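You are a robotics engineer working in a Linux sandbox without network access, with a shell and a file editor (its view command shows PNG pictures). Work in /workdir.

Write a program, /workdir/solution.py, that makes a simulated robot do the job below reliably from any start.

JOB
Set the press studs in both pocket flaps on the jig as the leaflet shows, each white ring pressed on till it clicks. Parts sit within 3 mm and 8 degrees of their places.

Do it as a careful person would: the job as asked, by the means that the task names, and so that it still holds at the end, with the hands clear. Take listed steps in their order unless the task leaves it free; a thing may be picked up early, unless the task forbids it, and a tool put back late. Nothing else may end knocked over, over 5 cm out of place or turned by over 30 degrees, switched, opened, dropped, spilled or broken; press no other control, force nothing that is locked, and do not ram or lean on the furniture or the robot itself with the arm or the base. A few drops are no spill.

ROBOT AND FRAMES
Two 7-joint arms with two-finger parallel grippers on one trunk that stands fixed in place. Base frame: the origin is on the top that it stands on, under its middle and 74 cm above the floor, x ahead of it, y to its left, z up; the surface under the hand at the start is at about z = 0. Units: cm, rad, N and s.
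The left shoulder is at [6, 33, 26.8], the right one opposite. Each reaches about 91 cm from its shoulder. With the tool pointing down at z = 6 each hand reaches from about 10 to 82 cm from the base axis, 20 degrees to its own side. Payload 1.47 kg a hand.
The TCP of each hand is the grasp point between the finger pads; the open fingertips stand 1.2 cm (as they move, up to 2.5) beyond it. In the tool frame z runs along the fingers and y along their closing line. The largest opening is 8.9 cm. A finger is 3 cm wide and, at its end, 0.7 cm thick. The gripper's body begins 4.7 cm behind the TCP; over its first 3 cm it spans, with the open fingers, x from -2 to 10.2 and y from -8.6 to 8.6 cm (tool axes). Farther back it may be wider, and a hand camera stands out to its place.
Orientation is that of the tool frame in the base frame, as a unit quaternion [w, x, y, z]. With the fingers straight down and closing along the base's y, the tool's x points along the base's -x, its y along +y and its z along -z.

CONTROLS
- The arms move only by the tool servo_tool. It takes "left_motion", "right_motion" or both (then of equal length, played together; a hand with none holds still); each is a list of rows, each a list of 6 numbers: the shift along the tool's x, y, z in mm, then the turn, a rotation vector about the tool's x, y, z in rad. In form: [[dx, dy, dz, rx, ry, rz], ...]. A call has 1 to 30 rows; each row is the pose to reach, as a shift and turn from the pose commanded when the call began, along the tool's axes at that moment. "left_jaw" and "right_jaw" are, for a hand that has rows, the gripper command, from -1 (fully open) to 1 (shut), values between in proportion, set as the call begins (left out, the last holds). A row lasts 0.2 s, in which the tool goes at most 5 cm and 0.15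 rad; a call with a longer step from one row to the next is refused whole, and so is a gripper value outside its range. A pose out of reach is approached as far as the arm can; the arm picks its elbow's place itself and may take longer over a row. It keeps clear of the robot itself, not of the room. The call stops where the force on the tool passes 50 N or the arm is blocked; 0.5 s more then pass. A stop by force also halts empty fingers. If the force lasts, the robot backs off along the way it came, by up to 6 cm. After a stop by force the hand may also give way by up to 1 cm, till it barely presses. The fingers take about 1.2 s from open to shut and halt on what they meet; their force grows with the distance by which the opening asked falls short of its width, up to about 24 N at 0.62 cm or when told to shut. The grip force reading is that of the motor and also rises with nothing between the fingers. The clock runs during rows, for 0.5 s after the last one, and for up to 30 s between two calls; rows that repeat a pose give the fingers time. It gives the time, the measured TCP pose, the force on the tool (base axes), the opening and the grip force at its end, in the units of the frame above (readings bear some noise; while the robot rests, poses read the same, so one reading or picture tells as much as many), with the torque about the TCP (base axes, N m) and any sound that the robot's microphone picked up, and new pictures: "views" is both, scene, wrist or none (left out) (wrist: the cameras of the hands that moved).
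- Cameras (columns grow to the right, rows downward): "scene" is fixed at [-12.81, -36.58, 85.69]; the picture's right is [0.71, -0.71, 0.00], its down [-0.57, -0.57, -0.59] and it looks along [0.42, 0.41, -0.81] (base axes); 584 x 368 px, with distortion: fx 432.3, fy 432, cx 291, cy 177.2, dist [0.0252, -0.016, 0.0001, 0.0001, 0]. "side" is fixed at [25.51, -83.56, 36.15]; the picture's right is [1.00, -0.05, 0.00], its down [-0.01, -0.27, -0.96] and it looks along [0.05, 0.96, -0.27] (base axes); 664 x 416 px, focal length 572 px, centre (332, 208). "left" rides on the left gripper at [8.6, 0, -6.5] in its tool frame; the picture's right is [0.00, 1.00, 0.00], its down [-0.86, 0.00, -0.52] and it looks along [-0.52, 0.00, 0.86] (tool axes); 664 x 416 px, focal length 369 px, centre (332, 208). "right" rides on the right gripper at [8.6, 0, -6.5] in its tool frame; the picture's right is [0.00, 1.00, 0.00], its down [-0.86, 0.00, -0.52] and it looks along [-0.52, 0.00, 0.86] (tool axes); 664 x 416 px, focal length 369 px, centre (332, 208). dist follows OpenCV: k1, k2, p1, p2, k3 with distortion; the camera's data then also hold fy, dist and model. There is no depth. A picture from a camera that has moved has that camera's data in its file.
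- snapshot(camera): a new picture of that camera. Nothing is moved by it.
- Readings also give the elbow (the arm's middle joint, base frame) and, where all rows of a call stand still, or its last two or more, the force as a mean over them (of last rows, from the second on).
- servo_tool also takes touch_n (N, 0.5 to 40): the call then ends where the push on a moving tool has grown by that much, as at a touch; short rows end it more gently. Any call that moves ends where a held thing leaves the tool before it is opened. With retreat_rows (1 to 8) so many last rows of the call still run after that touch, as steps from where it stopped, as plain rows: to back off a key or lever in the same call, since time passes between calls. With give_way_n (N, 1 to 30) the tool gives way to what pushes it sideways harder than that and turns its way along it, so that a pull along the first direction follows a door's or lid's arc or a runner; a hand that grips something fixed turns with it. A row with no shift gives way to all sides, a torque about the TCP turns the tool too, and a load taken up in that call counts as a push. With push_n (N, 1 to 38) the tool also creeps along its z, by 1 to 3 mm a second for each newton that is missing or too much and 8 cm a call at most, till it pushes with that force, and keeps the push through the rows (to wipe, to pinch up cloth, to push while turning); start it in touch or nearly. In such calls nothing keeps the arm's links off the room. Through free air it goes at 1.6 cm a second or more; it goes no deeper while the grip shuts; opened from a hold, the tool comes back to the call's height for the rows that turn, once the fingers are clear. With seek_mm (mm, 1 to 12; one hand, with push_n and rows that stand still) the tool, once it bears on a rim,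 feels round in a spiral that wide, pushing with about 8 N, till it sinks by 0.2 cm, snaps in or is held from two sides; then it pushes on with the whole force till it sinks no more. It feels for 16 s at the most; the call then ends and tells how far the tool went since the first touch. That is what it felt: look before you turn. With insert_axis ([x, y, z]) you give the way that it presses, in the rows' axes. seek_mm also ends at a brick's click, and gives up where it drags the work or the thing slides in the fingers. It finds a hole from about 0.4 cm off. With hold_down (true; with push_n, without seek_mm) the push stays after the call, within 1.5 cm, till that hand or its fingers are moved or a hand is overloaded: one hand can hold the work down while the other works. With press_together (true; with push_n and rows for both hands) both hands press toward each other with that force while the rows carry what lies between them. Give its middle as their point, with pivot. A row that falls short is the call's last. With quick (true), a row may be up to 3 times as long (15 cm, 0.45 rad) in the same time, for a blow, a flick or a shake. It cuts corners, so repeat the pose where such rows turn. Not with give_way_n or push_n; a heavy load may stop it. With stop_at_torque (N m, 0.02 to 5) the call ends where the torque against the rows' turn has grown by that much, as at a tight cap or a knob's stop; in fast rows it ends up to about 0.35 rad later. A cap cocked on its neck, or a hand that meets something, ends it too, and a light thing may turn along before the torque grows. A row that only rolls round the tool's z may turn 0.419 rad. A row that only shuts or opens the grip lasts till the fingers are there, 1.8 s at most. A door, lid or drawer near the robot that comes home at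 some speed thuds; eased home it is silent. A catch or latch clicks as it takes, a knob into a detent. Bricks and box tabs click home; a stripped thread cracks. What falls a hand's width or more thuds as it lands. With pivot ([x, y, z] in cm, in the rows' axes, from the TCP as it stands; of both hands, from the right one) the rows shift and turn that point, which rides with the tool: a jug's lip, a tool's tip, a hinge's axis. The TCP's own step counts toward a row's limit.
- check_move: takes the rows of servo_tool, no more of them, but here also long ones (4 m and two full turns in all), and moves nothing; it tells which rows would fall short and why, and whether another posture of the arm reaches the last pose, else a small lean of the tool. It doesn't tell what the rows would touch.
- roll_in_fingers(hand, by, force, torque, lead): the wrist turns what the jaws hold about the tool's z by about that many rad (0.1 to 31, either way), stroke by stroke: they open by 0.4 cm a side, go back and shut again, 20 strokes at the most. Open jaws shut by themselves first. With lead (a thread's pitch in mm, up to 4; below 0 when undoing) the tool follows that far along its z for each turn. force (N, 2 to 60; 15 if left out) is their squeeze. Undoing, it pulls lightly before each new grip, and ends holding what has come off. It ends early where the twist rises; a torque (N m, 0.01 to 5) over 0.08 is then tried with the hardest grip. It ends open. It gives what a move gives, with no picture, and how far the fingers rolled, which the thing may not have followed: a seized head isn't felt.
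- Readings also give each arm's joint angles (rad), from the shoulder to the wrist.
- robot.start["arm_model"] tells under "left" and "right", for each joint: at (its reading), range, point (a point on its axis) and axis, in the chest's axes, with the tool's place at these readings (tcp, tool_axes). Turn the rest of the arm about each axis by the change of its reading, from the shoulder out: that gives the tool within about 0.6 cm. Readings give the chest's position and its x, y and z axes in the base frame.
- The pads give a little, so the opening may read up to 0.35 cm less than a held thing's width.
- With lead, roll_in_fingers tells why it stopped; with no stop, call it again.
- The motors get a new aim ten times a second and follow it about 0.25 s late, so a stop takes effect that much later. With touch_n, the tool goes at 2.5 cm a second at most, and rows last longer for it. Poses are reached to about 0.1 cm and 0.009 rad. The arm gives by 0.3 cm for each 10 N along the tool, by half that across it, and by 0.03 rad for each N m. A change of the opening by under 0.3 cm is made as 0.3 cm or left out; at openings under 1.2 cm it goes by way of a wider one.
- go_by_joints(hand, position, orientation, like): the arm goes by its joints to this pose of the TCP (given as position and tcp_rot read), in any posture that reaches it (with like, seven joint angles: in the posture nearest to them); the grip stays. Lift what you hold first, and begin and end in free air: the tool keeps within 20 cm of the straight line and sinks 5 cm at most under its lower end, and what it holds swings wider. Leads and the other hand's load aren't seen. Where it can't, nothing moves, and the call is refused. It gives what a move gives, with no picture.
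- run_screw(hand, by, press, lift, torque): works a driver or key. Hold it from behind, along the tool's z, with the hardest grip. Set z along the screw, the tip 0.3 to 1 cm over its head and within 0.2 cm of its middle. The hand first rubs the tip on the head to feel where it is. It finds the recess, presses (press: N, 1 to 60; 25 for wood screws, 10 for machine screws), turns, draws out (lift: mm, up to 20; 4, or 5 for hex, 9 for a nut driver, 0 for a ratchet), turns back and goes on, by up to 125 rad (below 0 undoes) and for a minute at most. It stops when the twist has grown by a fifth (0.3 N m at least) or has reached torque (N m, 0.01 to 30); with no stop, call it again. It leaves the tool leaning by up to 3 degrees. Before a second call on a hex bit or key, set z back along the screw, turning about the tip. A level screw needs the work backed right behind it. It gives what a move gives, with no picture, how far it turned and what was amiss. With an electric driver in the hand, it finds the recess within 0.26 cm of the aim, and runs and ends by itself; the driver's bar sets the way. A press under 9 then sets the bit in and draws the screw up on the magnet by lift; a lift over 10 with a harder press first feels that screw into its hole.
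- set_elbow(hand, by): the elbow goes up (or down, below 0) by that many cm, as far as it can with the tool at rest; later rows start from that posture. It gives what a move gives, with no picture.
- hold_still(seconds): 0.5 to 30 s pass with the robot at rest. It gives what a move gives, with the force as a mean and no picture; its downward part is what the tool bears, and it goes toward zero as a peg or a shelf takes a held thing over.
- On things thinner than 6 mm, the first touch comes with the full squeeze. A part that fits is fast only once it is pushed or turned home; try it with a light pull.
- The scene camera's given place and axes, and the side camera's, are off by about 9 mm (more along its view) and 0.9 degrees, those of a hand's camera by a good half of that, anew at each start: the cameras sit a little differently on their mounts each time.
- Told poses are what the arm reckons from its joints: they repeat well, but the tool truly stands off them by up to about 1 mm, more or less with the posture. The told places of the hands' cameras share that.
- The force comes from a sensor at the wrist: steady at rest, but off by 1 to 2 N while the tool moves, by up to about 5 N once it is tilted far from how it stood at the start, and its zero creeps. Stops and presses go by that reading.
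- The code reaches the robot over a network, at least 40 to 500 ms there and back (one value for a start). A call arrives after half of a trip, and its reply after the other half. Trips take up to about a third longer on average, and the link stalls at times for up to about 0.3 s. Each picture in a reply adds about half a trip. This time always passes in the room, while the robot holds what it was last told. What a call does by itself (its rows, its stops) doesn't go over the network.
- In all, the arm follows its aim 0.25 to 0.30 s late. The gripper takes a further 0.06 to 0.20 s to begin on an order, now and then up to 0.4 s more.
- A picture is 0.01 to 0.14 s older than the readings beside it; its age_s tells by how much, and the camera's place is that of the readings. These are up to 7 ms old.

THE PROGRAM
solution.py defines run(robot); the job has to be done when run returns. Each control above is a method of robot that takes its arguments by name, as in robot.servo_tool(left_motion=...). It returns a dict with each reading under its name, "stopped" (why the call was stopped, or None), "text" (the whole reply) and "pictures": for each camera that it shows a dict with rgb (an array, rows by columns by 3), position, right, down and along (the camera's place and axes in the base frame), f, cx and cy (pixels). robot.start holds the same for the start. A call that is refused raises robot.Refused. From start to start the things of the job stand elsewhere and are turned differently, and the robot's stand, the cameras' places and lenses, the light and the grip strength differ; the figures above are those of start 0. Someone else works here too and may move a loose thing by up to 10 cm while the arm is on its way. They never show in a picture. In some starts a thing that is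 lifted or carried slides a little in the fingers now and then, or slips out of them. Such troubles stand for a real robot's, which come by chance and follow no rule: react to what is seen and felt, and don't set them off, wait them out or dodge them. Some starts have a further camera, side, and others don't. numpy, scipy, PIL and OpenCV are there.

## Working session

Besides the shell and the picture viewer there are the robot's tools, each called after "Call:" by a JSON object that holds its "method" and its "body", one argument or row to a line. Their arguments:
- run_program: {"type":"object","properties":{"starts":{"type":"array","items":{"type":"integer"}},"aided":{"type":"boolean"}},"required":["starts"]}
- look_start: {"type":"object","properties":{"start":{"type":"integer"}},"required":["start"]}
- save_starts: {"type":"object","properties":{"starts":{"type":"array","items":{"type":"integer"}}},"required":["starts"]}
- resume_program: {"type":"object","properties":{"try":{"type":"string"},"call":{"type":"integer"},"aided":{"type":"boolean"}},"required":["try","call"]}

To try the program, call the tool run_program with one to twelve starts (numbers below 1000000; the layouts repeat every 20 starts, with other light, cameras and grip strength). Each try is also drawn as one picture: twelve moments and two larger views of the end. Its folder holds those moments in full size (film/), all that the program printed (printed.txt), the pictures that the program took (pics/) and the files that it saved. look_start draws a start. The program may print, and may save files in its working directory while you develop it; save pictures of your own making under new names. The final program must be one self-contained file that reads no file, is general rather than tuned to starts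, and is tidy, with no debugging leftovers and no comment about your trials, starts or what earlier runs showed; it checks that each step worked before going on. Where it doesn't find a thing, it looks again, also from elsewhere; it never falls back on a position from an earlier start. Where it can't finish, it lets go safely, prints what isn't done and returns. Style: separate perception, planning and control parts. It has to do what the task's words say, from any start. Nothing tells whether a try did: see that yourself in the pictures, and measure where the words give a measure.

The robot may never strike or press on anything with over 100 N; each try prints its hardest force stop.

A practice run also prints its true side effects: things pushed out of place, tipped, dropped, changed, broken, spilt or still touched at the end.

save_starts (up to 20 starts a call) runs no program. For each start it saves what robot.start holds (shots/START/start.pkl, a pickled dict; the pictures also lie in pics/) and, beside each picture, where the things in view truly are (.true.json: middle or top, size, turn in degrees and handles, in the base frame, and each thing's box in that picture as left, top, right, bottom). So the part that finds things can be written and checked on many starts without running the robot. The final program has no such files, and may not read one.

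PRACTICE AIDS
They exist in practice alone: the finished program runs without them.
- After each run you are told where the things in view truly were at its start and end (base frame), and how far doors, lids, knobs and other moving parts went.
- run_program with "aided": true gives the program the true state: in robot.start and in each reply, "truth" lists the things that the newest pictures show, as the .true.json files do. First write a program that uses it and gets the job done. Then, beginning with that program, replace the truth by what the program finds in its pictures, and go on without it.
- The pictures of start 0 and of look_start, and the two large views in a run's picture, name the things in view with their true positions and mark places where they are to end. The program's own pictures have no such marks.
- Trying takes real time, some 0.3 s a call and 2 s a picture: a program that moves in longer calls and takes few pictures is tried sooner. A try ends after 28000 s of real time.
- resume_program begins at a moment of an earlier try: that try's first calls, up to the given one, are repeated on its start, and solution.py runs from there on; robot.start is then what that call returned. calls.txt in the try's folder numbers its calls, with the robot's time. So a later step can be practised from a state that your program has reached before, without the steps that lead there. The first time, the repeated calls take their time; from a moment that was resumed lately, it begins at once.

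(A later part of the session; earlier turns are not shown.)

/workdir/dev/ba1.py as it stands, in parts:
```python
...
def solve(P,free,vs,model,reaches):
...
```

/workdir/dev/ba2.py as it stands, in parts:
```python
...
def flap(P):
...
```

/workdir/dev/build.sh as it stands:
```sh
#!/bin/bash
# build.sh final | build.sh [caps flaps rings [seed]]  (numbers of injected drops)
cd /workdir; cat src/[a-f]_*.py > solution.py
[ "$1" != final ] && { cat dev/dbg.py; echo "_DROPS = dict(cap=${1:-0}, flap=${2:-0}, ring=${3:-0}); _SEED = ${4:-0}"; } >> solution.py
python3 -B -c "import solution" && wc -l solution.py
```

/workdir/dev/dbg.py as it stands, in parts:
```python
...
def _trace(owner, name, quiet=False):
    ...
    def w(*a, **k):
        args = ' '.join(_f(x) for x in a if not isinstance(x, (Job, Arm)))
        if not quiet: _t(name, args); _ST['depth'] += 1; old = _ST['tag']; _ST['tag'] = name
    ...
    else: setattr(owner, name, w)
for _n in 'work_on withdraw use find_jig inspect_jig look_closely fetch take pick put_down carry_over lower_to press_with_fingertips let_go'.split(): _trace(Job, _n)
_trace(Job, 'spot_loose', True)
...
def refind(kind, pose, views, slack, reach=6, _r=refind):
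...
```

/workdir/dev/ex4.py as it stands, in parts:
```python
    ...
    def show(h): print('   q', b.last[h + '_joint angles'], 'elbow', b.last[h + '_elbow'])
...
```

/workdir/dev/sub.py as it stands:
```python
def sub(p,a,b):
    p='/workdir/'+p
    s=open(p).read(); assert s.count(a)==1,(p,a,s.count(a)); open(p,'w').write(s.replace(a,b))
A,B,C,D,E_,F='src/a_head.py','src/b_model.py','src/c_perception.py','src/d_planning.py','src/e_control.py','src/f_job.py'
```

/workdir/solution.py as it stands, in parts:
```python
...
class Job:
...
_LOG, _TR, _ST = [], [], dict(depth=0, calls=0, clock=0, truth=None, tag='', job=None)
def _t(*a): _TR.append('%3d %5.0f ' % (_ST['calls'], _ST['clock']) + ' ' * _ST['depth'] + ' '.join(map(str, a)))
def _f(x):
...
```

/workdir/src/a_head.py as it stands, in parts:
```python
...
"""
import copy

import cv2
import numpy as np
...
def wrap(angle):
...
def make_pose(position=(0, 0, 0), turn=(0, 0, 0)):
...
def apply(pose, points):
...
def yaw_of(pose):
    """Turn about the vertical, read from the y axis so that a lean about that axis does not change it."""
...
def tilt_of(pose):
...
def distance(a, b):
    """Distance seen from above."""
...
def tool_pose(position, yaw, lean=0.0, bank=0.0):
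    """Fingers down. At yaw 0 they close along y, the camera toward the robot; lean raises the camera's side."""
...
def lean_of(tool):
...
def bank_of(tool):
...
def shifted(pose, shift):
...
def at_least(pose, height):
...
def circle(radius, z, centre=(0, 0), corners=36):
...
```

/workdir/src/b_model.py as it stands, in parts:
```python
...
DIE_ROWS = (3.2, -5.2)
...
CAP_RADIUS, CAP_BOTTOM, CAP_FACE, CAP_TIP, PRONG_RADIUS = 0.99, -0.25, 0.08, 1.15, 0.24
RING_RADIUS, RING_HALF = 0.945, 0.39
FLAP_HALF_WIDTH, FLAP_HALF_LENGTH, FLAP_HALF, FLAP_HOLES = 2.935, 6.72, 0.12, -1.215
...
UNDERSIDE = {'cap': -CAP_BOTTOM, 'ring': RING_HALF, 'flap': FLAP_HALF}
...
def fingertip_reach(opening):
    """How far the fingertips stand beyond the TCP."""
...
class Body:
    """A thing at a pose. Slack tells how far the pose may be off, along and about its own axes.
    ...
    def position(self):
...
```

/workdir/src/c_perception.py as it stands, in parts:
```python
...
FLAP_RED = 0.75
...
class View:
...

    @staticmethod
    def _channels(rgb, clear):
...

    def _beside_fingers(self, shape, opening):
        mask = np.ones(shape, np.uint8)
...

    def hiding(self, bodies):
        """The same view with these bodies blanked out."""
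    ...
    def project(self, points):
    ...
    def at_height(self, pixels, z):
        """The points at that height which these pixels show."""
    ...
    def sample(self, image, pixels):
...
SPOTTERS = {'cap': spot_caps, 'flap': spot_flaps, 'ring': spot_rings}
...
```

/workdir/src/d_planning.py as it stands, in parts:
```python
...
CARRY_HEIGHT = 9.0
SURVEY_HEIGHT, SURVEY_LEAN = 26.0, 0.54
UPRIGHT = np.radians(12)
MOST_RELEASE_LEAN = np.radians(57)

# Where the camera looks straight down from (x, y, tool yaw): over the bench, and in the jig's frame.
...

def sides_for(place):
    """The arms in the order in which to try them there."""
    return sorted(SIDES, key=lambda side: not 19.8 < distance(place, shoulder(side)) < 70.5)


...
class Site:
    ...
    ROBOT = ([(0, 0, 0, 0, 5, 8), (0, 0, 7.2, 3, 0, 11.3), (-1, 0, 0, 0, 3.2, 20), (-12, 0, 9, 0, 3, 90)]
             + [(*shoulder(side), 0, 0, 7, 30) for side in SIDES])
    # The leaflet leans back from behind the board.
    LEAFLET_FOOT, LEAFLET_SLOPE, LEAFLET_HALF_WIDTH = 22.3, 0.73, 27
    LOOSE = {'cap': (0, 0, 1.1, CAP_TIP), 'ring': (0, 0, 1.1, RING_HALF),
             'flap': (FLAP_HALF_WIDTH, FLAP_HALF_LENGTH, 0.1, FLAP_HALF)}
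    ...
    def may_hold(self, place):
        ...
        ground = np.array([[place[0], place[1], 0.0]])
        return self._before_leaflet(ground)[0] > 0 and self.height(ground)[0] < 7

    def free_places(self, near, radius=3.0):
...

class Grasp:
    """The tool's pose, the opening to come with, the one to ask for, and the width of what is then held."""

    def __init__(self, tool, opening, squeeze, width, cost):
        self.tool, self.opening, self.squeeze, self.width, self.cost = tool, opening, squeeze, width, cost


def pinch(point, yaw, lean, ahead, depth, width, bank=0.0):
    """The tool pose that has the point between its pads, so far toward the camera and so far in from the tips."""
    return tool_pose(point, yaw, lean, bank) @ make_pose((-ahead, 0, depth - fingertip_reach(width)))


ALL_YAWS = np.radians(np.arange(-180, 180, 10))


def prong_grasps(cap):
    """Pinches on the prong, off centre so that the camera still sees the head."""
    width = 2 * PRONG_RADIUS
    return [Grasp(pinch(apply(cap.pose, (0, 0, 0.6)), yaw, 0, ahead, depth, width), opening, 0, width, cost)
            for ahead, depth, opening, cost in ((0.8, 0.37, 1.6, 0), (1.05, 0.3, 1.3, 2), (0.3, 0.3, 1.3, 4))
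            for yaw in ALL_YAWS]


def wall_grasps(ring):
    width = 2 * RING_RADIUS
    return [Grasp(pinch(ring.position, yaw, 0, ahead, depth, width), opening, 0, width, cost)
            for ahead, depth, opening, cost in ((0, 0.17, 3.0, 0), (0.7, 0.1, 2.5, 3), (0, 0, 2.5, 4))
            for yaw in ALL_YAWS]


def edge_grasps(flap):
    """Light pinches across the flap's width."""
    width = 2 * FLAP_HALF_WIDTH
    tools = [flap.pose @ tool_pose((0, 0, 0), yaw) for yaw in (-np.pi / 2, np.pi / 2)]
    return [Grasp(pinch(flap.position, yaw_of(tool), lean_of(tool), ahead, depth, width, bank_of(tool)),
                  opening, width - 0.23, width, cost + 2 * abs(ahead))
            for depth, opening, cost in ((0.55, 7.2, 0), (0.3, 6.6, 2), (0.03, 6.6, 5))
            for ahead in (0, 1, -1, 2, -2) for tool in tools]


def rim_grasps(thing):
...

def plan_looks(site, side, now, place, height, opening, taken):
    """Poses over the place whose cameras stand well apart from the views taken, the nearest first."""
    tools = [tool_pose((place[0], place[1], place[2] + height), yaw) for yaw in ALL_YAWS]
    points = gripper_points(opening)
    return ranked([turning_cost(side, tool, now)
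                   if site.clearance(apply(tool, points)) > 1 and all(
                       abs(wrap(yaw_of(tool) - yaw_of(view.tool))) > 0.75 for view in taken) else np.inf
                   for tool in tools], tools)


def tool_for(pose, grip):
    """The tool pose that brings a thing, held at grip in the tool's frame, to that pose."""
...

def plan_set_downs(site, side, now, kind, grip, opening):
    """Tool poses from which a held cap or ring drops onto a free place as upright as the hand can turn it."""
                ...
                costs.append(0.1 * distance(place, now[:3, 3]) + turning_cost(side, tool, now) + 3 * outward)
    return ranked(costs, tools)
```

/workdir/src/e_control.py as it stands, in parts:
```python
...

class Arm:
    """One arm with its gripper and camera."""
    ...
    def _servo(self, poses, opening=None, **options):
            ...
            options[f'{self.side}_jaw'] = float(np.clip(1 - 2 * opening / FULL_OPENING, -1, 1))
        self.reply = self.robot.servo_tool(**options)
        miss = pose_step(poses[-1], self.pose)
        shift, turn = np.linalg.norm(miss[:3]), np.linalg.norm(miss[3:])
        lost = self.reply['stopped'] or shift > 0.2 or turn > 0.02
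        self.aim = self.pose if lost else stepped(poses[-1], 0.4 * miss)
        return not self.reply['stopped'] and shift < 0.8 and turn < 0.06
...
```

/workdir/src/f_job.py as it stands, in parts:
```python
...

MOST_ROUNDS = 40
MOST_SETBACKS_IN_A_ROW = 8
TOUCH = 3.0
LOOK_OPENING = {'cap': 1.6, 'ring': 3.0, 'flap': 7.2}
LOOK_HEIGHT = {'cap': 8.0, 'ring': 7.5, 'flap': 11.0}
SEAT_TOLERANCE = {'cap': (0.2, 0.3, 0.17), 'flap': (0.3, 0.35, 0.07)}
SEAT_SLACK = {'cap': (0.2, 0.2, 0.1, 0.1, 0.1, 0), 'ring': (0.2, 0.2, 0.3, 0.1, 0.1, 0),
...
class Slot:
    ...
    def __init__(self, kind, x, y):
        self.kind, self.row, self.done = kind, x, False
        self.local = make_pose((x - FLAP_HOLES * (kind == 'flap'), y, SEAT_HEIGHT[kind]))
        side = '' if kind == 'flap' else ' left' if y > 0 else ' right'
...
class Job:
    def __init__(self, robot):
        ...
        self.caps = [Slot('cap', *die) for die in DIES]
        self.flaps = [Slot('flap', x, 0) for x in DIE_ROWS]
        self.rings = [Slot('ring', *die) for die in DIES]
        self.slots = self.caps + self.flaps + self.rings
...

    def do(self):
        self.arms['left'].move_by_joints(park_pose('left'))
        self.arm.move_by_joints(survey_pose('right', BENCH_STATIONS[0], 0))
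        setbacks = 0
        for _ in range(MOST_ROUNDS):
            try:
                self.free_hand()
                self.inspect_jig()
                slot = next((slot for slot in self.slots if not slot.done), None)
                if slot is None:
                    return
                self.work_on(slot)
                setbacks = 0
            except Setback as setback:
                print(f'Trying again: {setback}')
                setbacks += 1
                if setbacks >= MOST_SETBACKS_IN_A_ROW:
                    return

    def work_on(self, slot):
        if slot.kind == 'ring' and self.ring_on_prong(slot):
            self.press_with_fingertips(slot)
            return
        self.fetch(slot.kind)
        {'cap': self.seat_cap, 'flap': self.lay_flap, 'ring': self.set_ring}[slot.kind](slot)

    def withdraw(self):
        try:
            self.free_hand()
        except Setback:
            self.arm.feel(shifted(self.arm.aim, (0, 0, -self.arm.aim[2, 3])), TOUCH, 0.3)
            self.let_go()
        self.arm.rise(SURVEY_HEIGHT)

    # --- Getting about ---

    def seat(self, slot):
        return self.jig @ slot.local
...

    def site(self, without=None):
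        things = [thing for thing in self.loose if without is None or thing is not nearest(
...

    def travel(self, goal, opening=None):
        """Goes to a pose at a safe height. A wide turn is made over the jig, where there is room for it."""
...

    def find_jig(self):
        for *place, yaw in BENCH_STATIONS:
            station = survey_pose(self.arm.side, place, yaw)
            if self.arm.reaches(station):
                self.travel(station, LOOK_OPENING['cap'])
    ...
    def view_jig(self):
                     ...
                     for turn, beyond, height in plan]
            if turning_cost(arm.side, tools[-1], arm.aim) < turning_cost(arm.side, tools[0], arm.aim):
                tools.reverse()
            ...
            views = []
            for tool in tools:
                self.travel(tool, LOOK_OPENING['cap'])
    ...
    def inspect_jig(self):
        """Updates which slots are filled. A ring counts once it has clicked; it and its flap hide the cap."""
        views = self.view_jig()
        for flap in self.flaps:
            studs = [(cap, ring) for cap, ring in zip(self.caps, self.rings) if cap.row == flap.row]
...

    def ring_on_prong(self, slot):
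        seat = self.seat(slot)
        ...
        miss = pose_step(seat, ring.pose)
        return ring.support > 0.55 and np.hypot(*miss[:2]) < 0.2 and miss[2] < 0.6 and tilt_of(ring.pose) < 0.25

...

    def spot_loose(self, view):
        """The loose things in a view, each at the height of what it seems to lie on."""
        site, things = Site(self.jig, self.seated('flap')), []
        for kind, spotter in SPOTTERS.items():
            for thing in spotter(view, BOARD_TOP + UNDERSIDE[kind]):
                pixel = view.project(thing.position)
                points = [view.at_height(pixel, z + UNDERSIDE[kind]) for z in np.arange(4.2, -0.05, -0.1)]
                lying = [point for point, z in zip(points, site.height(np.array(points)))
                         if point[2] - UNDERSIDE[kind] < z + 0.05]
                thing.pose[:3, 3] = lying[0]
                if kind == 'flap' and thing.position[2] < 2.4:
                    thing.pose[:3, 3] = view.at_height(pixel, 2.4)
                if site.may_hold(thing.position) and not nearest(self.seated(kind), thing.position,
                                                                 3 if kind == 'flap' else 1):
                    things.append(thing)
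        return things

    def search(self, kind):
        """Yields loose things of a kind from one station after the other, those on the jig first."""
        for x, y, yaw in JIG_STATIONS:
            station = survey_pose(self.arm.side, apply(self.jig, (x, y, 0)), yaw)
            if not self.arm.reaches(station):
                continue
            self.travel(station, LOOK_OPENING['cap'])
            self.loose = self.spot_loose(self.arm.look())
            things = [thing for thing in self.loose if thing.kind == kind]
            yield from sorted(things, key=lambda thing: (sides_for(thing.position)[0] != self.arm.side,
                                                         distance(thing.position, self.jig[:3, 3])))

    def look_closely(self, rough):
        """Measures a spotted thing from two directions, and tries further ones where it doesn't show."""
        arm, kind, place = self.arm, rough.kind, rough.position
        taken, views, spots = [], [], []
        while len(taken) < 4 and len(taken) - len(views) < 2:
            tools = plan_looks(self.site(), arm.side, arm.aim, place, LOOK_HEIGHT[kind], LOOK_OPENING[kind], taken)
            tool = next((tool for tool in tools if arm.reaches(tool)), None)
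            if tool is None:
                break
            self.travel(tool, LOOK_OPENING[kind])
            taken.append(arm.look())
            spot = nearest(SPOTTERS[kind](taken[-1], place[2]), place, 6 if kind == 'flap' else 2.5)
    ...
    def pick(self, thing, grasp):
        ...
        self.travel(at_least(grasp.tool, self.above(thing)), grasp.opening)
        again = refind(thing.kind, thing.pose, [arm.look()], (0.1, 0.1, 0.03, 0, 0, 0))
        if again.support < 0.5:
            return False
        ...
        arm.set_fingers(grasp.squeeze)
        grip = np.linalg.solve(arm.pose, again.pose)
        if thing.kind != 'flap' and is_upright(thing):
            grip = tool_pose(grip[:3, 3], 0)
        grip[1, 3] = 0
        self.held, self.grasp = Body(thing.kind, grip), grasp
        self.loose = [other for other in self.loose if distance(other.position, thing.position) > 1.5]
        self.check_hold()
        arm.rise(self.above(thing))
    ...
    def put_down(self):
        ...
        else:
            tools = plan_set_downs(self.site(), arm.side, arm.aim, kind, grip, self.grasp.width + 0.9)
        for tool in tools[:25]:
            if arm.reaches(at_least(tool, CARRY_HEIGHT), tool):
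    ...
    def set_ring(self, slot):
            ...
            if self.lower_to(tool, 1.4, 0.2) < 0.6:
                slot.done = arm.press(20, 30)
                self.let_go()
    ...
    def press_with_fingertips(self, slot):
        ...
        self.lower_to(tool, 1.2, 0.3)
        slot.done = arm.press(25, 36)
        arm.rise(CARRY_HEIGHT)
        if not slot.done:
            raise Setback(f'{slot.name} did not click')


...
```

```bash
cd /workdir/dev; cat >> sub.py <<'E'
def between(F,a,b,new):
    p='/workdir/'+F; s=open(p).read(); i=s.index(a); j=s.index(b,i); open(p,'w').write(s[:i]+new+s[j:])
E
cat > e5.py <<'E'
from sub import *
sub(D,'''UPRIGHT = np.radians(12)
MOST_RELEASE_LEAN = np.radians(57)
''','''NEAREST_REACH, FARTHEST_REACH, WRIST_BEHIND_TCP = 19.8, 70.8, 24.7
UPRIGHT = np.radians(12)
ALL_YAWS = np.radians(np.arange(-180, 180, 10))
RELEASE_LEANS = np.radians(np.arange(-26, 58))
''')
sub(D,'''def sides_for(place):
    """The arms in the order in which to try them there."""
    return sorted(SIDES, key=lambda side: not 19.8 < distance(place, shoulder(side)) < 70.5)
''','''def overreach(side, wrist):
    """By how much the wrist would be too near its shoulder or too far from it."""
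    span = distance(wrist, shoulder(side))
    return max(NEAREST_REACH - span, span - FARTHEST_REACH, 0)


def sides_for(place):
    """The arms that may reach a place, in the order in which to try them."""
    return sorted((side for side in SIDES if overreach(side, place) < 10), key=lambda side: overreach(side, place))
''')
sub(D,'''             + [(*shoulder(side), 0, 0, 7, 30) for side in SIDES])''','''             + [(*shoulder(side), 0, 0, radius, top) for side in SIDES for radius, top in ((7, 30), (9.5, 2.5))])''')
between(D,"    LOOSE = {","    def _beside",'''    # In a flap's frame: x, y, yaw, half length, half width.
    FLAP = ([(0, 0, 0, FLAP_HALF_WIDTH, 3.81), (1.385, 0, 0, 1.55, FLAP_HALF_LENGTH)]
            + [(-0.825, side * 4.575, side * 0.81, 2.0, 1.0) for side in (1, -1)])

    def __init__(self, jig, things=()):
        self.jig = jig
        blocks = [(*apply(jig, (x, y, 0))[:2], yaw_of(jig), *size) for x, y, *size in self.FIXED]
        blocks += [(x, y, 0, *size) for x, y, *size in self.ROBOT]
        for thing in things:
            for solid in thing.solids:
                middle, top = solid.mean(axis=0), solid[:, 2].max()
                if thing.kind == 'flap':
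                    blocks += [(*apply(thing.pose, (x, y, 0))[:2], yaw_of(thing.pose) + yaw, *size, 0.05, top)
                               for x, y, yaw, *size in self.FLAP]
                else:
                    blocks.append((*middle[:2], 0, 0, 0, distance(solid.T, middle).max() + 0.12, top))
        self.blocks = np.array(blocks, float).T

''')
sub(D,'''        return self._before_leaflet(ground)[0] > 0 and self.height(ground)[0] < 7
''','''        tall = self.blocks[6] > 7
        return self._before_leaflet(ground)[0] > 0 and self._beside(ground)[0, tall].min() > 2.5
''')
between(D,"class Grasp:","def plan_looks",'''class Grasp:
    """The tool's pose, the opening to come with, the one to ask for, and the width of what is then held."""

    def __init__(self, tool, opening, squeeze, width, cost):
        self.tool, self.opening, self.squeeze, self.width, self.cost = tool, opening, squeeze, width, cost


def pinch(point, yaw, lean, ahead, depth, width, bank=0.0):
    """The tool pose that has the point between its pads, so far toward the camera and so far in from the tips."""
    return tool_pose(point, yaw, lean, bank) @ make_pose((-ahead, 0, depth - fingertip_reach(width)))


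# Ways to pinch a stud: the tool's lean in degrees, ahead, depth, the room between the fingers and it, and a cost.
# A prong is taken off centre, so that the camera still sees the head. Leaning pinches reach nearer and farther,
# and let the hand turn a fallen stud further round.
PRONG_PINCHES = [(0, 0.8, 0.37, 1.1, 0), (0, 1.05, 0.3, 0.8, 2), (0, 0.3, 0.3, 0.8, 4),
                 (20, -1.15, 0.2, 1.1, 9), (-17, 1.15, 0.2, 1.1, 10)]
WALL_PINCHES = [(0, 0, 0.17, 1.1, 0), (0, 0.7, 0.1, 0.6, 3), (0, 0, 0, 0.6, 4), (0, 1.1, 0, 0.6, 6),
                (0, -1.1, 0, 0.6, 6), (20, -1.1, 0.1, 1.1, 11), (-17, 1.1, 0.1, 1.1, 12)]
TURN_OVER_PINCHES = [(56, -1.33, 0.17, 1.1, -15)]
LEANING_PINCHES = [(0, ahead, depth, room, abs(ahead))
                   for ahead in (0, 0.6, -0.6, 1, -1) for depth, room in ((0.35, 0.85), (0.22, 0.65))]
LYING_PINCHES = [(lean, ahead, depth, room, cost - 8)
                 for lean, ahead, cost in ((-15, -0.1, 0), (-15, 0.4, 1), (-12, -0.5, 1), (-15, 1.0, 3), (-8, -1.0, 4))
                 for depth, room in ((0.35, 0.85), (0.22, 0.65))]


def stud_grasps(stud):
    """Pinches on a cap or ring. A tilted one is taken by its level diameter, about which the hand can right it."""
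    tilt, point = tilt_of(stud.pose), stud.position
    width = 2 * (CAP_RADIUS if stud.kind == 'cap' else RING_RADIUS)
    facing = np.arctan2(stud.pose[1, 2], stud.pose[0, 2])
    if tilt < UPRIGHT and stud.kind == 'cap':
        point, width = apply(stud.pose, (0, 0, 0.6)), 2 * PRONG_RADIUS
        ways = [(yaw, 0, PRONG_PINCHES) for yaw in ALL_YAWS]
    elif min(tilt, np.pi - tilt) < UPRIGHT:
        ways = [(yaw, 0, WALL_PINCHES + TURN_OVER_PINCHES * int(tilt > UPRIGHT)) for yaw in ALL_YAWS]
    else:
        lying = LYING_PINCHES * int(tilt > np.radians(55))
        ways = [(facing + turn + skew, 8 * abs(skew), pinches) for skew in (0, 0.15, -0.15, 0.3, -0.3)
                for turn, pinches in ((0, LEANING_PINCHES), (np.pi, LEANING_PINCHES + lying))]
    return [Grasp(pinch(point, yaw, np.radians(lean), ahead, depth, width), width + room, 0, width, cost + extra)
            for yaw, extra, pinches in ways for lean, ahead, depth, room, cost in pinches]


def flap_grasps(flap):
    """Light pinches across the flap's width, square to its face."""
    width = 2 * FLAP_HALF_WIDTH
    tools = [flap.pose @ tool_pose((0, 0, 0), yaw) for yaw in (-np.pi / 2, np.pi / 2)]
    return [Grasp(pinch(flap.position, yaw_of(tool), lean_of(tool), ahead, depth, width, bank_of(tool)),
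                  width + room, width - 0.23, width, cost + 2 * abs(ahead))
            for depth, room, cost in ((0.55, 1.3, 0), (0.55, 0.7, 1), (0.3, 0.7, 3), (0.15, 0.7, 10), (0, 0.7, 20))
            for ahead in range(-4, 5) for tool in tools]


def is_ready(held):
    """Whether a thing sits in the fingers so that it can go into its slot."""
    return tilt_of(held.pose) > np.pi - UPRIGHT and abs(held.position[0]) < 1.25


def effort(side, tool, now):
    """Grows with the wrist's way to this pose and near the arm's limits; infinite beyond the wrist's end stop."""
    roll = wrist_roll(side, tool[:3, 3], yaw_of(tool))
    if abs(roll) > MOST_ROLL:
        return np.inf
    way = abs(roll - wrist_roll(side, now[:3, 3], yaw_of(now)))
    beyond = overreach(side, apply(tool, (0, 0, -WRIST_BEHIND_TCP)))
    return way + 4 * max(abs(roll) - EASY_ROLL, 0) + 3 * abs(roll * lean_of(tool)) + 20 * min(beyond, 1) + beyond


def crowding(gap):
    return 20 * max(0.35 - gap, 0) if gap > 0.03 else np.inf


def ranked(costs, choices):
    """The cheapest choices, then an ever thinner selection of the others."""
    order = [k for k in np.argsort(costs, kind='stable') if np.isfinite(costs[k])]
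    return [choices[k] for rank, k in enumerate(order) if rank % (1 + rank // 8) == 0][:30]


def plan_grasps(site, side, now, thing):
    """The ways to take the thing that touch nothing else, the best first."""
    grasps = flap_grasps(thing) if thing.kind == 'flap' else stud_grasps(thing)
    costs = []
    for grasp in grasps:
        points = gripper_points(grasp.opening, (grasp.opening + grasp.width) / 2, grasp.width)
        costs.append(grasp.cost + crowding(site.clearance(apply(grasp.tool, points))) + effort(side, grasp.tool, now))
    return ranked(costs, grasps)


def plan_shoves(site, side, now, stud):
    """First and last poses of strokes with which the shut fingers can push a stud toward open ground."""
    points, strokes, costs = gripper_points(0), [], []
    for heading in yaw_of(site.jig) + np.radians(np.arange(0, 360, 15)):
        way = np.array([np.cos(heading), np.sin(heading), 0])
        track = [stud.position + circle(0.6, 0, corners=8) + length * way for length in (1, 2, 3, 4)]
        free = sum(np.clip(site.clearance(place), -0.2, 0.3) for place in track)
        for turn, behind in ((0, 2.8), (np.pi, 2.8), (np.pi / 2, 2.0), (-np.pi / 2, 2.0)):
            for aside in (0, 0.3, -0.3):
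                start = pinch(stud.position - behind * way + aside * np.cross(way, (0, 0, 1)), heading + turn, 0, 0, 0, 0)
                gap = min(site.clearance(apply(start, points) + length * way) for length in np.arange(0, 4.1, 0.5))
                strokes.append((start, shifted(start, 4 * way)))
                costs.append(crowding(gap) - 10 * free + 3 * abs(aside) + effort(side, start, now))
    return ranked(costs, strokes)


''')
between(D,"def plan_looks","def tool_for",'''def plan_looks(site, side, now, place, height, opening, taken):
    """Poses over the place whose cameras stand well apart from the views taken, the nearest first."""
    tools = [tool_pose(place, yaw, lean) @ make_pose((0, 0, -height)) for lean in (0, 0.35, -0.25) for yaw in ALL_YAWS]
    points = gripper_points(opening)
    return ranked([effort(side, tool, now) + 20 * abs(lean_of(tool))
                   if site.clearance(apply(tool, points)) > 1 and all(
                       abs(wrap(yaw_of(tool) - yaw_of(view.tool))) > 0.75 for view in taken) else np.inf
                   for tool in tools], tools)


''')
between(D,"def plan_set_downs","\n\n# ====" if False else "    return ranked(costs, tools)\n",'''def plan_set_downs(site, side, now, held, opening):
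    """Tool poses that leave a held cap or ring on a free place, as upright as the hand can turn it."""
    uprightness = np.sin(RELEASE_LEANS) * held.pose[0, 2] - np.cos(RELEASE_LEANS) * held.pose[2, 2]
    lean = RELEASE_LEANS[np.argmax(uprightness)] if uprightness.max() > -0.3 else 0.0
    points = np.vstack([gripper_points(opening), *held.solids])
    tools, costs = [], []
    for place in [p for p in site.free_places(now[:3, 3]) if 24 < distance(p, shoulder(side)) < 64][:60:2]:
        for yaw in ALL_YAWS[::2]:
            tool = tool_pose(place, yaw, lean) @ make_pose(-held.position)
            tool[2, 3] += place[2] + 0.12 - apply(tool, points)[:, 2].min()
            hand = apply(tool, points)
            if site.clearance(hand) > 0.1 and site.clearance(hand[points[:, 2] < -4]) > 1.2:
                tools.append(tool)
                costs.append(0.1 * distance(place, now[:3, 3]) + effort(side, tool, now))
''')
sub(E_,'''        self.reply = self.robot.servo_tool(**options)
''','''        try:
            self.reply = self.robot.servo_tool(**options)
        except self.robot.Refused as refusal:
            raise Setback(refusal) from refusal
''')
sub(E_,'''class Arm:''','''class OutOfReach(Setback):
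    """This arm cannot get there; the other one may."""


class Arm:''')

sub(F,'''MOST_ROUNDS = 40
MOST_SETBACKS_IN_A_ROW = 8
''','''MOST_IDLE_ROUNDS = 10
MOST_REGRASPS = 5
''')
sub(F,"'flap': (0.3, 0.35, 0.07)}","'ring': (0.25, 0.12, 0.1), 'flap': (0.3, 0.35, 0.07)}")
sub(F,'''        self.kind, self.row, self.done = kind, x, False
''','''        self.kind, self.row = kind, x
        self.done, self.pressed = False, False
''')
sub(F,"for x in DIE_ROWS]\n        self.rings","for x in sorted(DIE_ROWS)]\n        self.rings")
between(F,"    def do(self):","    # --- Getting about",'''    def do(self):
        """Looks at the jig and works on its first empty slot, round after round while that brings progress."""
        most_done, idle_rounds = 0, 0
        while idle_rounds < MOST_IDLE_ROUNDS:
            try:
                self.free_hand()
                self.inspect_jig()
                empty = [slot for slot in self.slots if not slot.done]
                if not empty:
                    return
                self.work_on(empty[0])
            except Setback as setback:
                print(f'Trying again: {setback}')
            done = sum(slot.done for slot in self.slots)
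            most_done, idle_rounds = max(done, most_done), 0 if done > most_done else idle_rounds + 1

    def work_on(self, slot):
        if slot.kind == 'cap' and self.under_flap(slot):
            self.fetch('flap')
            self.put_down()
        elif slot.kind == 'ring' and self.ring_on_prong(slot):
            self.press_with_fingertips(slot)
        else:
            self.fetch(slot.kind)
            {'cap': self.seat_cap, 'flap': self.lay_flap, 'ring': self.set_ring}[slot.kind](slot)

    def withdraw(self):
        """Empties the hand, where it is if there is no better place, and lifts it clear."""
        with suppress(Setback):
            self.free_hand()
        with suppress(Setback):
            if self.held is not None:
                self.arm.feel(shifted(self.arm.aim, (0, 0, -self.arm.aim[2, 3])), TOUCH, 0.3)
                self.let_go()
            self.arm.rise(SURVEY_HEIGHT)

''')
sub(A,'import copy\n','import copy\nfrom contextlib import suppress\n')
between(F,"    def site(self","    def travel",'''    def others(self, thing):
        """The loose things that were last spotted, but for this one."""
        same = nearest([other for other in self.loose if other.kind == thing.kind], thing.position, 4)
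        return [other for other in self.loose if other is not same]

    def site(self, without=None):
        return Site(self.jig, (self.loose if without is None else self.others(without)) + self.seated(*SPOTTERS))

''')
sub(F,'''    def find_jig(self):
''','''    def find_jig(self):
        self.arms['left'].move_by_joints(park_pose('left'))
        self.arm.move_by_joints(survey_pose('right', BENCH_STATIONS[0], 0))
''')
sub(F,"if turning_cost(arm.side, tools[-1], arm.aim) < turning_cost(arm.side, tools[0], arm.aim):","if effort(arm.side, tools[-1], arm.aim) < effort(arm.side, tools[0], arm.aim):")
sub(F,'''        """Updates which slots are filled. A ring counts once it has clicked; it and its flap hide the cap."""
        views = self.view_jig()
''','''        """Updates which slots are filled. A pressed ring counts if it clicked or sits fully down; it hides its cap."""
        views = self.view_jig()
        for ring in self.rings:
            ring.done = ring.done or (ring.pressed and self.sits(ring, views))
''')
sub(F,'''    def ring_on_prong(self, slot):''','''    def under_flap(self, slot):
        die = apply(self.seat(slot), circle(CAP_RADIUS, 0))
        return any((view.sample(view.channels['red'], view.project(die)) > FLAP_RED).mean() > 0.15
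                   for view in self.jig_views)

    def ring_on_prong(self, slot):''')
sub(F,"return ring.support > 0.55 and np.hypot(*miss[:2]) < 0.2","return ring.support > 0.7 and np.hypot(*miss[:2]) < 0.2")
between(F,"    def spot_loose(","    @staticmethod",'''    def spot_loose(self, view):
        """The loose things in a view, each at the height of what it seems to lie on."""
        site, things = Site(self.jig, self.seated('flap')), []
        for kind, spotter in SPOTTERS.items():
            for thing in spotter(view.hiding(self.seated(kind)), SPOT_HEIGHT[kind]):
                pixel = view.project(thing.position)
                points = [view.at_height(pixel, z + UNDERSIDE[kind]) for z in np.arange(4.2, -0.05, -0.1)]
                lying = next(point for point, z in zip(points, site.height(np.array(points)))
                             if point[2] - UNDERSIDE[kind] < z + 0.05)
                if kind != 'flap' or lying[2] > thing.position[2]:
                    thing.pose[:3, 3] = lying
                if site.may_hold(thing.position) and nearest(self.seated(kind), thing.position, 1) is None:
                    things.append(thing)
        return things

    def search(self, kind):
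        """Yields loose things of a kind from one station after the other, the nearest to the jig first."""
        for x, y, yaw in JIG_STATIONS:
            station = survey_pose(self.arm.side, apply(self.jig, (x, y, 0)), yaw)
            if self.arm.reaches(station):
                self.travel(station, LOOK_OPENING['cap'])
                self.loose = self.spot_loose(self.arm.look())
                yield from sorted((thing for thing in self.loose if thing.kind == kind), key=lambda thing: (
                    distance(thing.position, self.jig[:3, 3]) + 100 * overreach(self.arm.side, thing.position)))

    def look_closely(self, rough):
        """Measures a spotted thing from two directions, and tries further ones where it doesn't show."""
        arm, kind, place = self.arm, rough.kind, rough.position
        taken, views, spots = [], [], []
        while len(taken) < 4 and len(taken) - len(views) < 2:
            tools = plan_looks(self.site(), arm.side, arm.aim, place, LOOK_HEIGHT[kind], LOOK_OPENING[kind], taken)
            tool = next((tool for tool in tools if arm.reaches(tool)), None)
            if tool is None:
                raise OutOfReach(f'the camera cannot get near a {kind}')
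            self.travel(tool, LOOK_OPENING[kind])
            taken.append(arm.look().hiding(self.seated(kind)))
            spot = nearest(SPOTTERS[kind](taken[-1], place[2]), place, 6 if kind == 'flap' else 2.5)
            if spot is not None:
                views.append(taken[-1])
                spots.append(spot)
                thing = measure(spots[-2:], views[-2:], self.seated('flap')) if len(views) > 1 else None
                if thing is not None:
                    return thing
        return None

    def fetch(self, kind):
        """Ends with a thing of that kind ready in the hand. One that is held amiss is put down and taken anew."""
        tried = []
        for rough in self.search(kind):
            if nearest(tried, rough.position, 1) is None:
                tried.append(rough)
                for _ in range(MOST_REGRASPS):
                    if not self.take(rough):
                        break
                    if is_ready(self.held):
                        return
                    rough = self.put_down()
        raise Setback(f'no {kind} could be taken')

    def take(self, rough):
        """Picks a spotted thing up with whichever arm can; tells whether it is in the hand."""
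        for side in sides_for(rough.position):
            self.use(side)
            with suppress(OutOfReach):
                thing = self.look_closely(rough)
                return thing is not None and self.take_measured(thing)
        return False

    def take_measured(self, thing):
        arm, site = self.arm, self.site(without=thing)
        grasps = plan_grasps(site, arm.side, arm.aim, thing)
        for grasp in grasps:
            if arm.reaches(at_least(grasp.tool, self.above(thing)), grasp.tool):
                return self.pick(thing, grasp)
        if grasps:
            raise OutOfReach(f'the fingers cannot get to a {thing.kind}')
        if thing.kind != 'flap':
            self.shove(thing, site)
        return False

    def shove(self, stud, site):
        """Pushes a stud that leaves the fingers no room toward open ground, where it has to be looked for anew."""
        arm = self.arm
        for start, end in plan_shoves(site, arm.side, arm.aim, stud):
            if arm.reaches(at_least(start, CARRY_HEIGHT), start, end):
                self.travel(at_least(start, CARRY_HEIGHT), 0)
                if not arm.feel(start, TOUCH, 0.4):
                    arm.feel(end, TOUCH, 0.2)
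                raise Setback(f'a {stud.kind} had to be pushed free')

''')
sub(F,"LOOK_OPENING = {","SPOT_HEIGHT = {'cap': 1.15, 'ring': 1.3, 'flap': 2.4}\nLOOK_OPENING = {")
sub(F,'''        again = refind(thing.kind, thing.pose, [arm.look()], (0.1, 0.1, 0.03, 0, 0, 0))
''','''        view = arm.look().hiding([flap for flap in self.seated('flap')
                                  if thing.kind == 'flap' or flap.position[2] > thing.position[2] + 0.3])
        again = refind(thing.kind, thing.pose, [view], (0.1, 0.1, 0.03, 0, 0, 0))
''')
sub(F,'''        grip = np.linalg.solve(arm.pose, again.pose)
        if thing.kind != 'flap' and is_upright(thing):
            grip = tool_pose(grip[:3, 3], 0)
        grip[1, 3] = 0
        self.held, self.grasp = Body(thing.kind, grip), grasp
        self.loose = [other for other in self.loose if distance(other.position, thing.position) > 1.5]
''','''        self.held, self.grasp = Body(thing.kind, np.linalg.solve(arm.pose, again.pose)), grasp
        self.held.pose[1, 3] = 0
        if thing.kind != 'flap' and is_ready(self.held):
            self.held.pose = tool_pose(self.held.position, 0)
        self.loose = self.others(thing)
''')
sub(F,"arm.aim, kind, grip, self.grasp.width + 0.9)","arm.aim, self.held, self.grasp.width + 0.9)")
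sub(F,"for tool in tools[:25]:","for tool in tools:")
sub(F,"slot.done = arm.press(20, 30)","slot.pressed, slot.done = True, arm.press(20, 30)")
sub(F,'''        slot.done = arm.press(25, 36)
        arm.rise(CARRY_HEIGHT)
        if not slot.done:
            raise Setback(f'{slot.name} did not click')
''','''        slot.pressed, slot.done = True, arm.press(25, 36)
        arm.rise(CARRY_HEIGHT)
''')
sub('dev/dbg.py',"fetch take pick","fetch take shove pick")
sub('dev/dbg.py',"if not isinstance(x, (Job, Arm)))","if not isinstance(x, (Job, Arm, Site)))")
E
python3 e5.py; cd ..; dev/build.sh 0 0 3; cat dev/ok.py
```

```text
1507 solution.py
# summary of runs: python3 dev/ok.py PREFIX
import sys,glob,re,collections
for d in sorted(glob.glob('/workdir/runs/%s*'%sys.argv[1]),key=lambda d:(d.split('/')[-1][:3],int(d.split('start')[-1].split('_')[0]))):
    try: T=open(d+'/trace.txt').read().splitlines()
    except: continue
    ev=[]
    for l in T:
        w=l.split()
        if len(w)>3 and w[2]=='!!' and w[3] in('work_on','inspect_jig'): ev.append(w[0]+':'+re.sub(r"stopped in row \d+ \(\w+ hand\): ",'',l.split('Setback(')[-1])[1:30].rstrip("')"))
        if 'TILTED' in l: ev.append(' '.join(w[:1]+w[3:]))
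        if 'REFUSED' in l or 'Traceback' in l: ev.append(l[:80])
    c=collections.Counter(l.split()[2] for l in T if len(l.split())>2)
    print(d.split('/')[-1],T[-1].split()[:2],'work',c['work_on'],'look',c['look_closely'],'pick',c['pick'],'put',c['put_down'],'joint',c['go_by_joints'],'tip',c['press_with_fingertips'],*ev,sep=' ')
```

```bash
cd /workdir; cat > dev/x_flip.py <<'E'

_m0 = measure
def measure(spots, views, flaps):
    b = _m0(spots, views, flaps)
    _t('measured', _f(b))
    if b is not None and _ST.get('flip'): b.pose = b.pose @ make_pose(turn=(np.pi, 0, 0))
    return b
def _do(self):
    self.inspect_jig()
    rough = next(self.search('ring'))
    for n in range(4):
        _ST['flip'] = n % 2 == 0
        try:
            for k in range(6):
                if not self.take(rough):
                    _t('LOST'); rough = min(self.search('ring'), key=lambda t: distance(t.position, rough.position)); continue
                ready = is_ready(self.held)
                rough = self.put_down()
                if ready: print('turn', n, 'took', k + 1); break
            else: print('turn', n, 'failed')
        except Setback as s:
            print(s); self.free_hand()
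Job.do = _do
E
dev/build.sh; cat dev/x_flip.py >> solution.py
```

```text
1507 solution.py
```

Call:
{"method": "run_program", "body": {
  "starts": [2,7],
  "aided": true
}}

```text
start 2: the program ran to its end; ended at 914 s after 553 calls; force stops 0; side effects: none; picture: runs/015_start2/film.png
truly, at the start (base frame, cm): sewn pocket flap middle [42.2, 19.5, 2.4], turned -87.0 degrees; sewn pocket flap middle [42.2, -18.5, 2.4], turned -93.0 degrees; stud cap middle [18.5, -0.7, 0.7], turned -18.0 degrees; stud cap middle [28.6, 27.6, 1.6], turned -31.0 degrees; stud cap middle [49.3, 17.0, 1.6], turned 178.0 degrees; stud cap middle [49.3, 10.3, 1.6], turned 168.0 degrees; stud ring middle [25.7, -15.0, 1.9], turned -90.0 degrees; stud ring middle [25.7, -21.0, 1.9], turned -90.0 degrees; stud ring middle [31.7, -15.0, 1.9], turned -90.0 degrees; stud ring middle [31.7, -21.0, 1.9], turned -90.0 degrees; press stud leaflet middle [63.5, 1.5, 13.3], turned -90.0 degrees; press stud board middle [36.2, 0.5, 1.2], turned -90.0 degrees; stud jig middle [31.2, 0.5, 2.5], turned -90.0 degrees
truly, at the end (base frame, cm): sewn pocket flap middle [42.2, 19.5, 2.4], turned -87.0 degrees; sewn pocket flap middle [42.1, -18.5, 2.4], turned -93.0 degrees; stud cap middle [18.5, -0.7, 0.7], turned -18.0 degrees; stud cap middle [28.6, 27.6, 1.6], turned -31.0 degrees; stud cap middle [49.3, 17.0, 1.6], turned 178.0 degrees; stud cap middle [49.3, 10.3, 1.6], turned 168.0 degrees; stud ring middle [25.7, -15.0, 1.9], turned -90.0 degrees; stud ring middle [25.7, -21.0, 1.9], turned -90.0 degrees; stud ring middle [35.2, -16.5, 1.3], turned -138.0 degrees; stud ring middle [31.7, -21.0, 1.9], turned -90.0 degrees; stud jig middle [31.2, 0.5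, 2.5], turned -90.0 degrees; press stud board middle [36.2, 0.5, 1.2], turned -90.0 degrees; press stud leaflet middle [63.5, 1.5, 13.3], turned -90.0 degrees
turn 0 failed
turn 1 took 4
turn 2 failed
turn 3 took 3
Not done: the far left cap, the far right cap, the near left cap, the near right cap, the near flap, the far flap, the far left ring, the far right ring, the near left ring, the near right ring

start 7: the program ran to its end; ended at 476 s after 315 calls; force stops 0; side effects: none; picture: runs/015_start7/film.png
truly, at the start (base frame, cm): sewn pocket flap middle [42.2, 19.5, 2.4], turned -87.0 degrees; sewn pocket flap middle [42.2, -18.5, 2.4], turned -93.0 degrees; stud cap middle [16.1, 10.9, 0.7], turned 63.0 degrees; stud cap middle [31.1, 24.2, 1.6], turned -145.0 degrees; stud cap middle [43.3, 9.8, 1.6], turned -74.0 degrees; stud cap middle [32.1, 20.2, 1.9], turned -92.0 degrees; stud ring middle [25.7, -15.0, 1.9], turned -90.0 degrees; stud ring middle [25.7, -21.0, 1.9], turned -90.0 degrees; stud ring middle [31.7, -15.0, 1.9], turned -90.0 degrees; stud ring middle [31.7, -21.0, 1.9], turned -90.0 degrees; stud jig middle [31.2, 0.5, 2.5], turned -90.0 degrees; press stud board middle [36.2, 0.5, 1.2], turned -90.0 degrees; press stud leaflet middle [63.7, 0.5, 13.3], turned -90.0 degrees
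truly, at the end (base frame, cm): sewn pocket flap middle [42.2, 19.5, 2.4], turned -87.0 degrees; sewn pocket flap middle [42.2, -18.5, 2.4], turned -93.0 degrees; stud cap middle [16.1, 10.9, 0.7], turned 63.0 degrees; stud cap middle [31.1, 24.2, 1.6], turned -145.0 degrees; stud cap middle [43.3, 9.8, 1.6], turned -74.0 degrees; stud cap middle [32.1, 20.2, 1.6], turned -92.0 degrees; stud ring middle [25.7, -15.0, 1.9], turned -90.0 degrees; stud ring middle [25.7, -21.0, 1.9], turned -90.0 degrees; stud ring middle [36.6, -12.0, 1.3], turned 66.0 degrees; stud ring middle [31.7, -21.0, 1.9], turned -90.0 degrees; stud jig middle [31.2, 0.5, 2.5], turned -90.0 degrees; press stud board middle [36.2, 0.5, 1.2], turned -90.0 degrees; press stud leaflet middle [63.7, 0.5, 13.3], turned -90.0 degrees
turn 0 failed
turn 1 took 3
stopped in row 8 (right hand): the held thing left the tool; the commanded pose is now the measured one
turn 3 took 1
Not done: the far left cap, the far right cap, the near left cap, the near right cap, the near flap, the far flap, the far left ring, the far right ring, the near left ring, the near right ring
```

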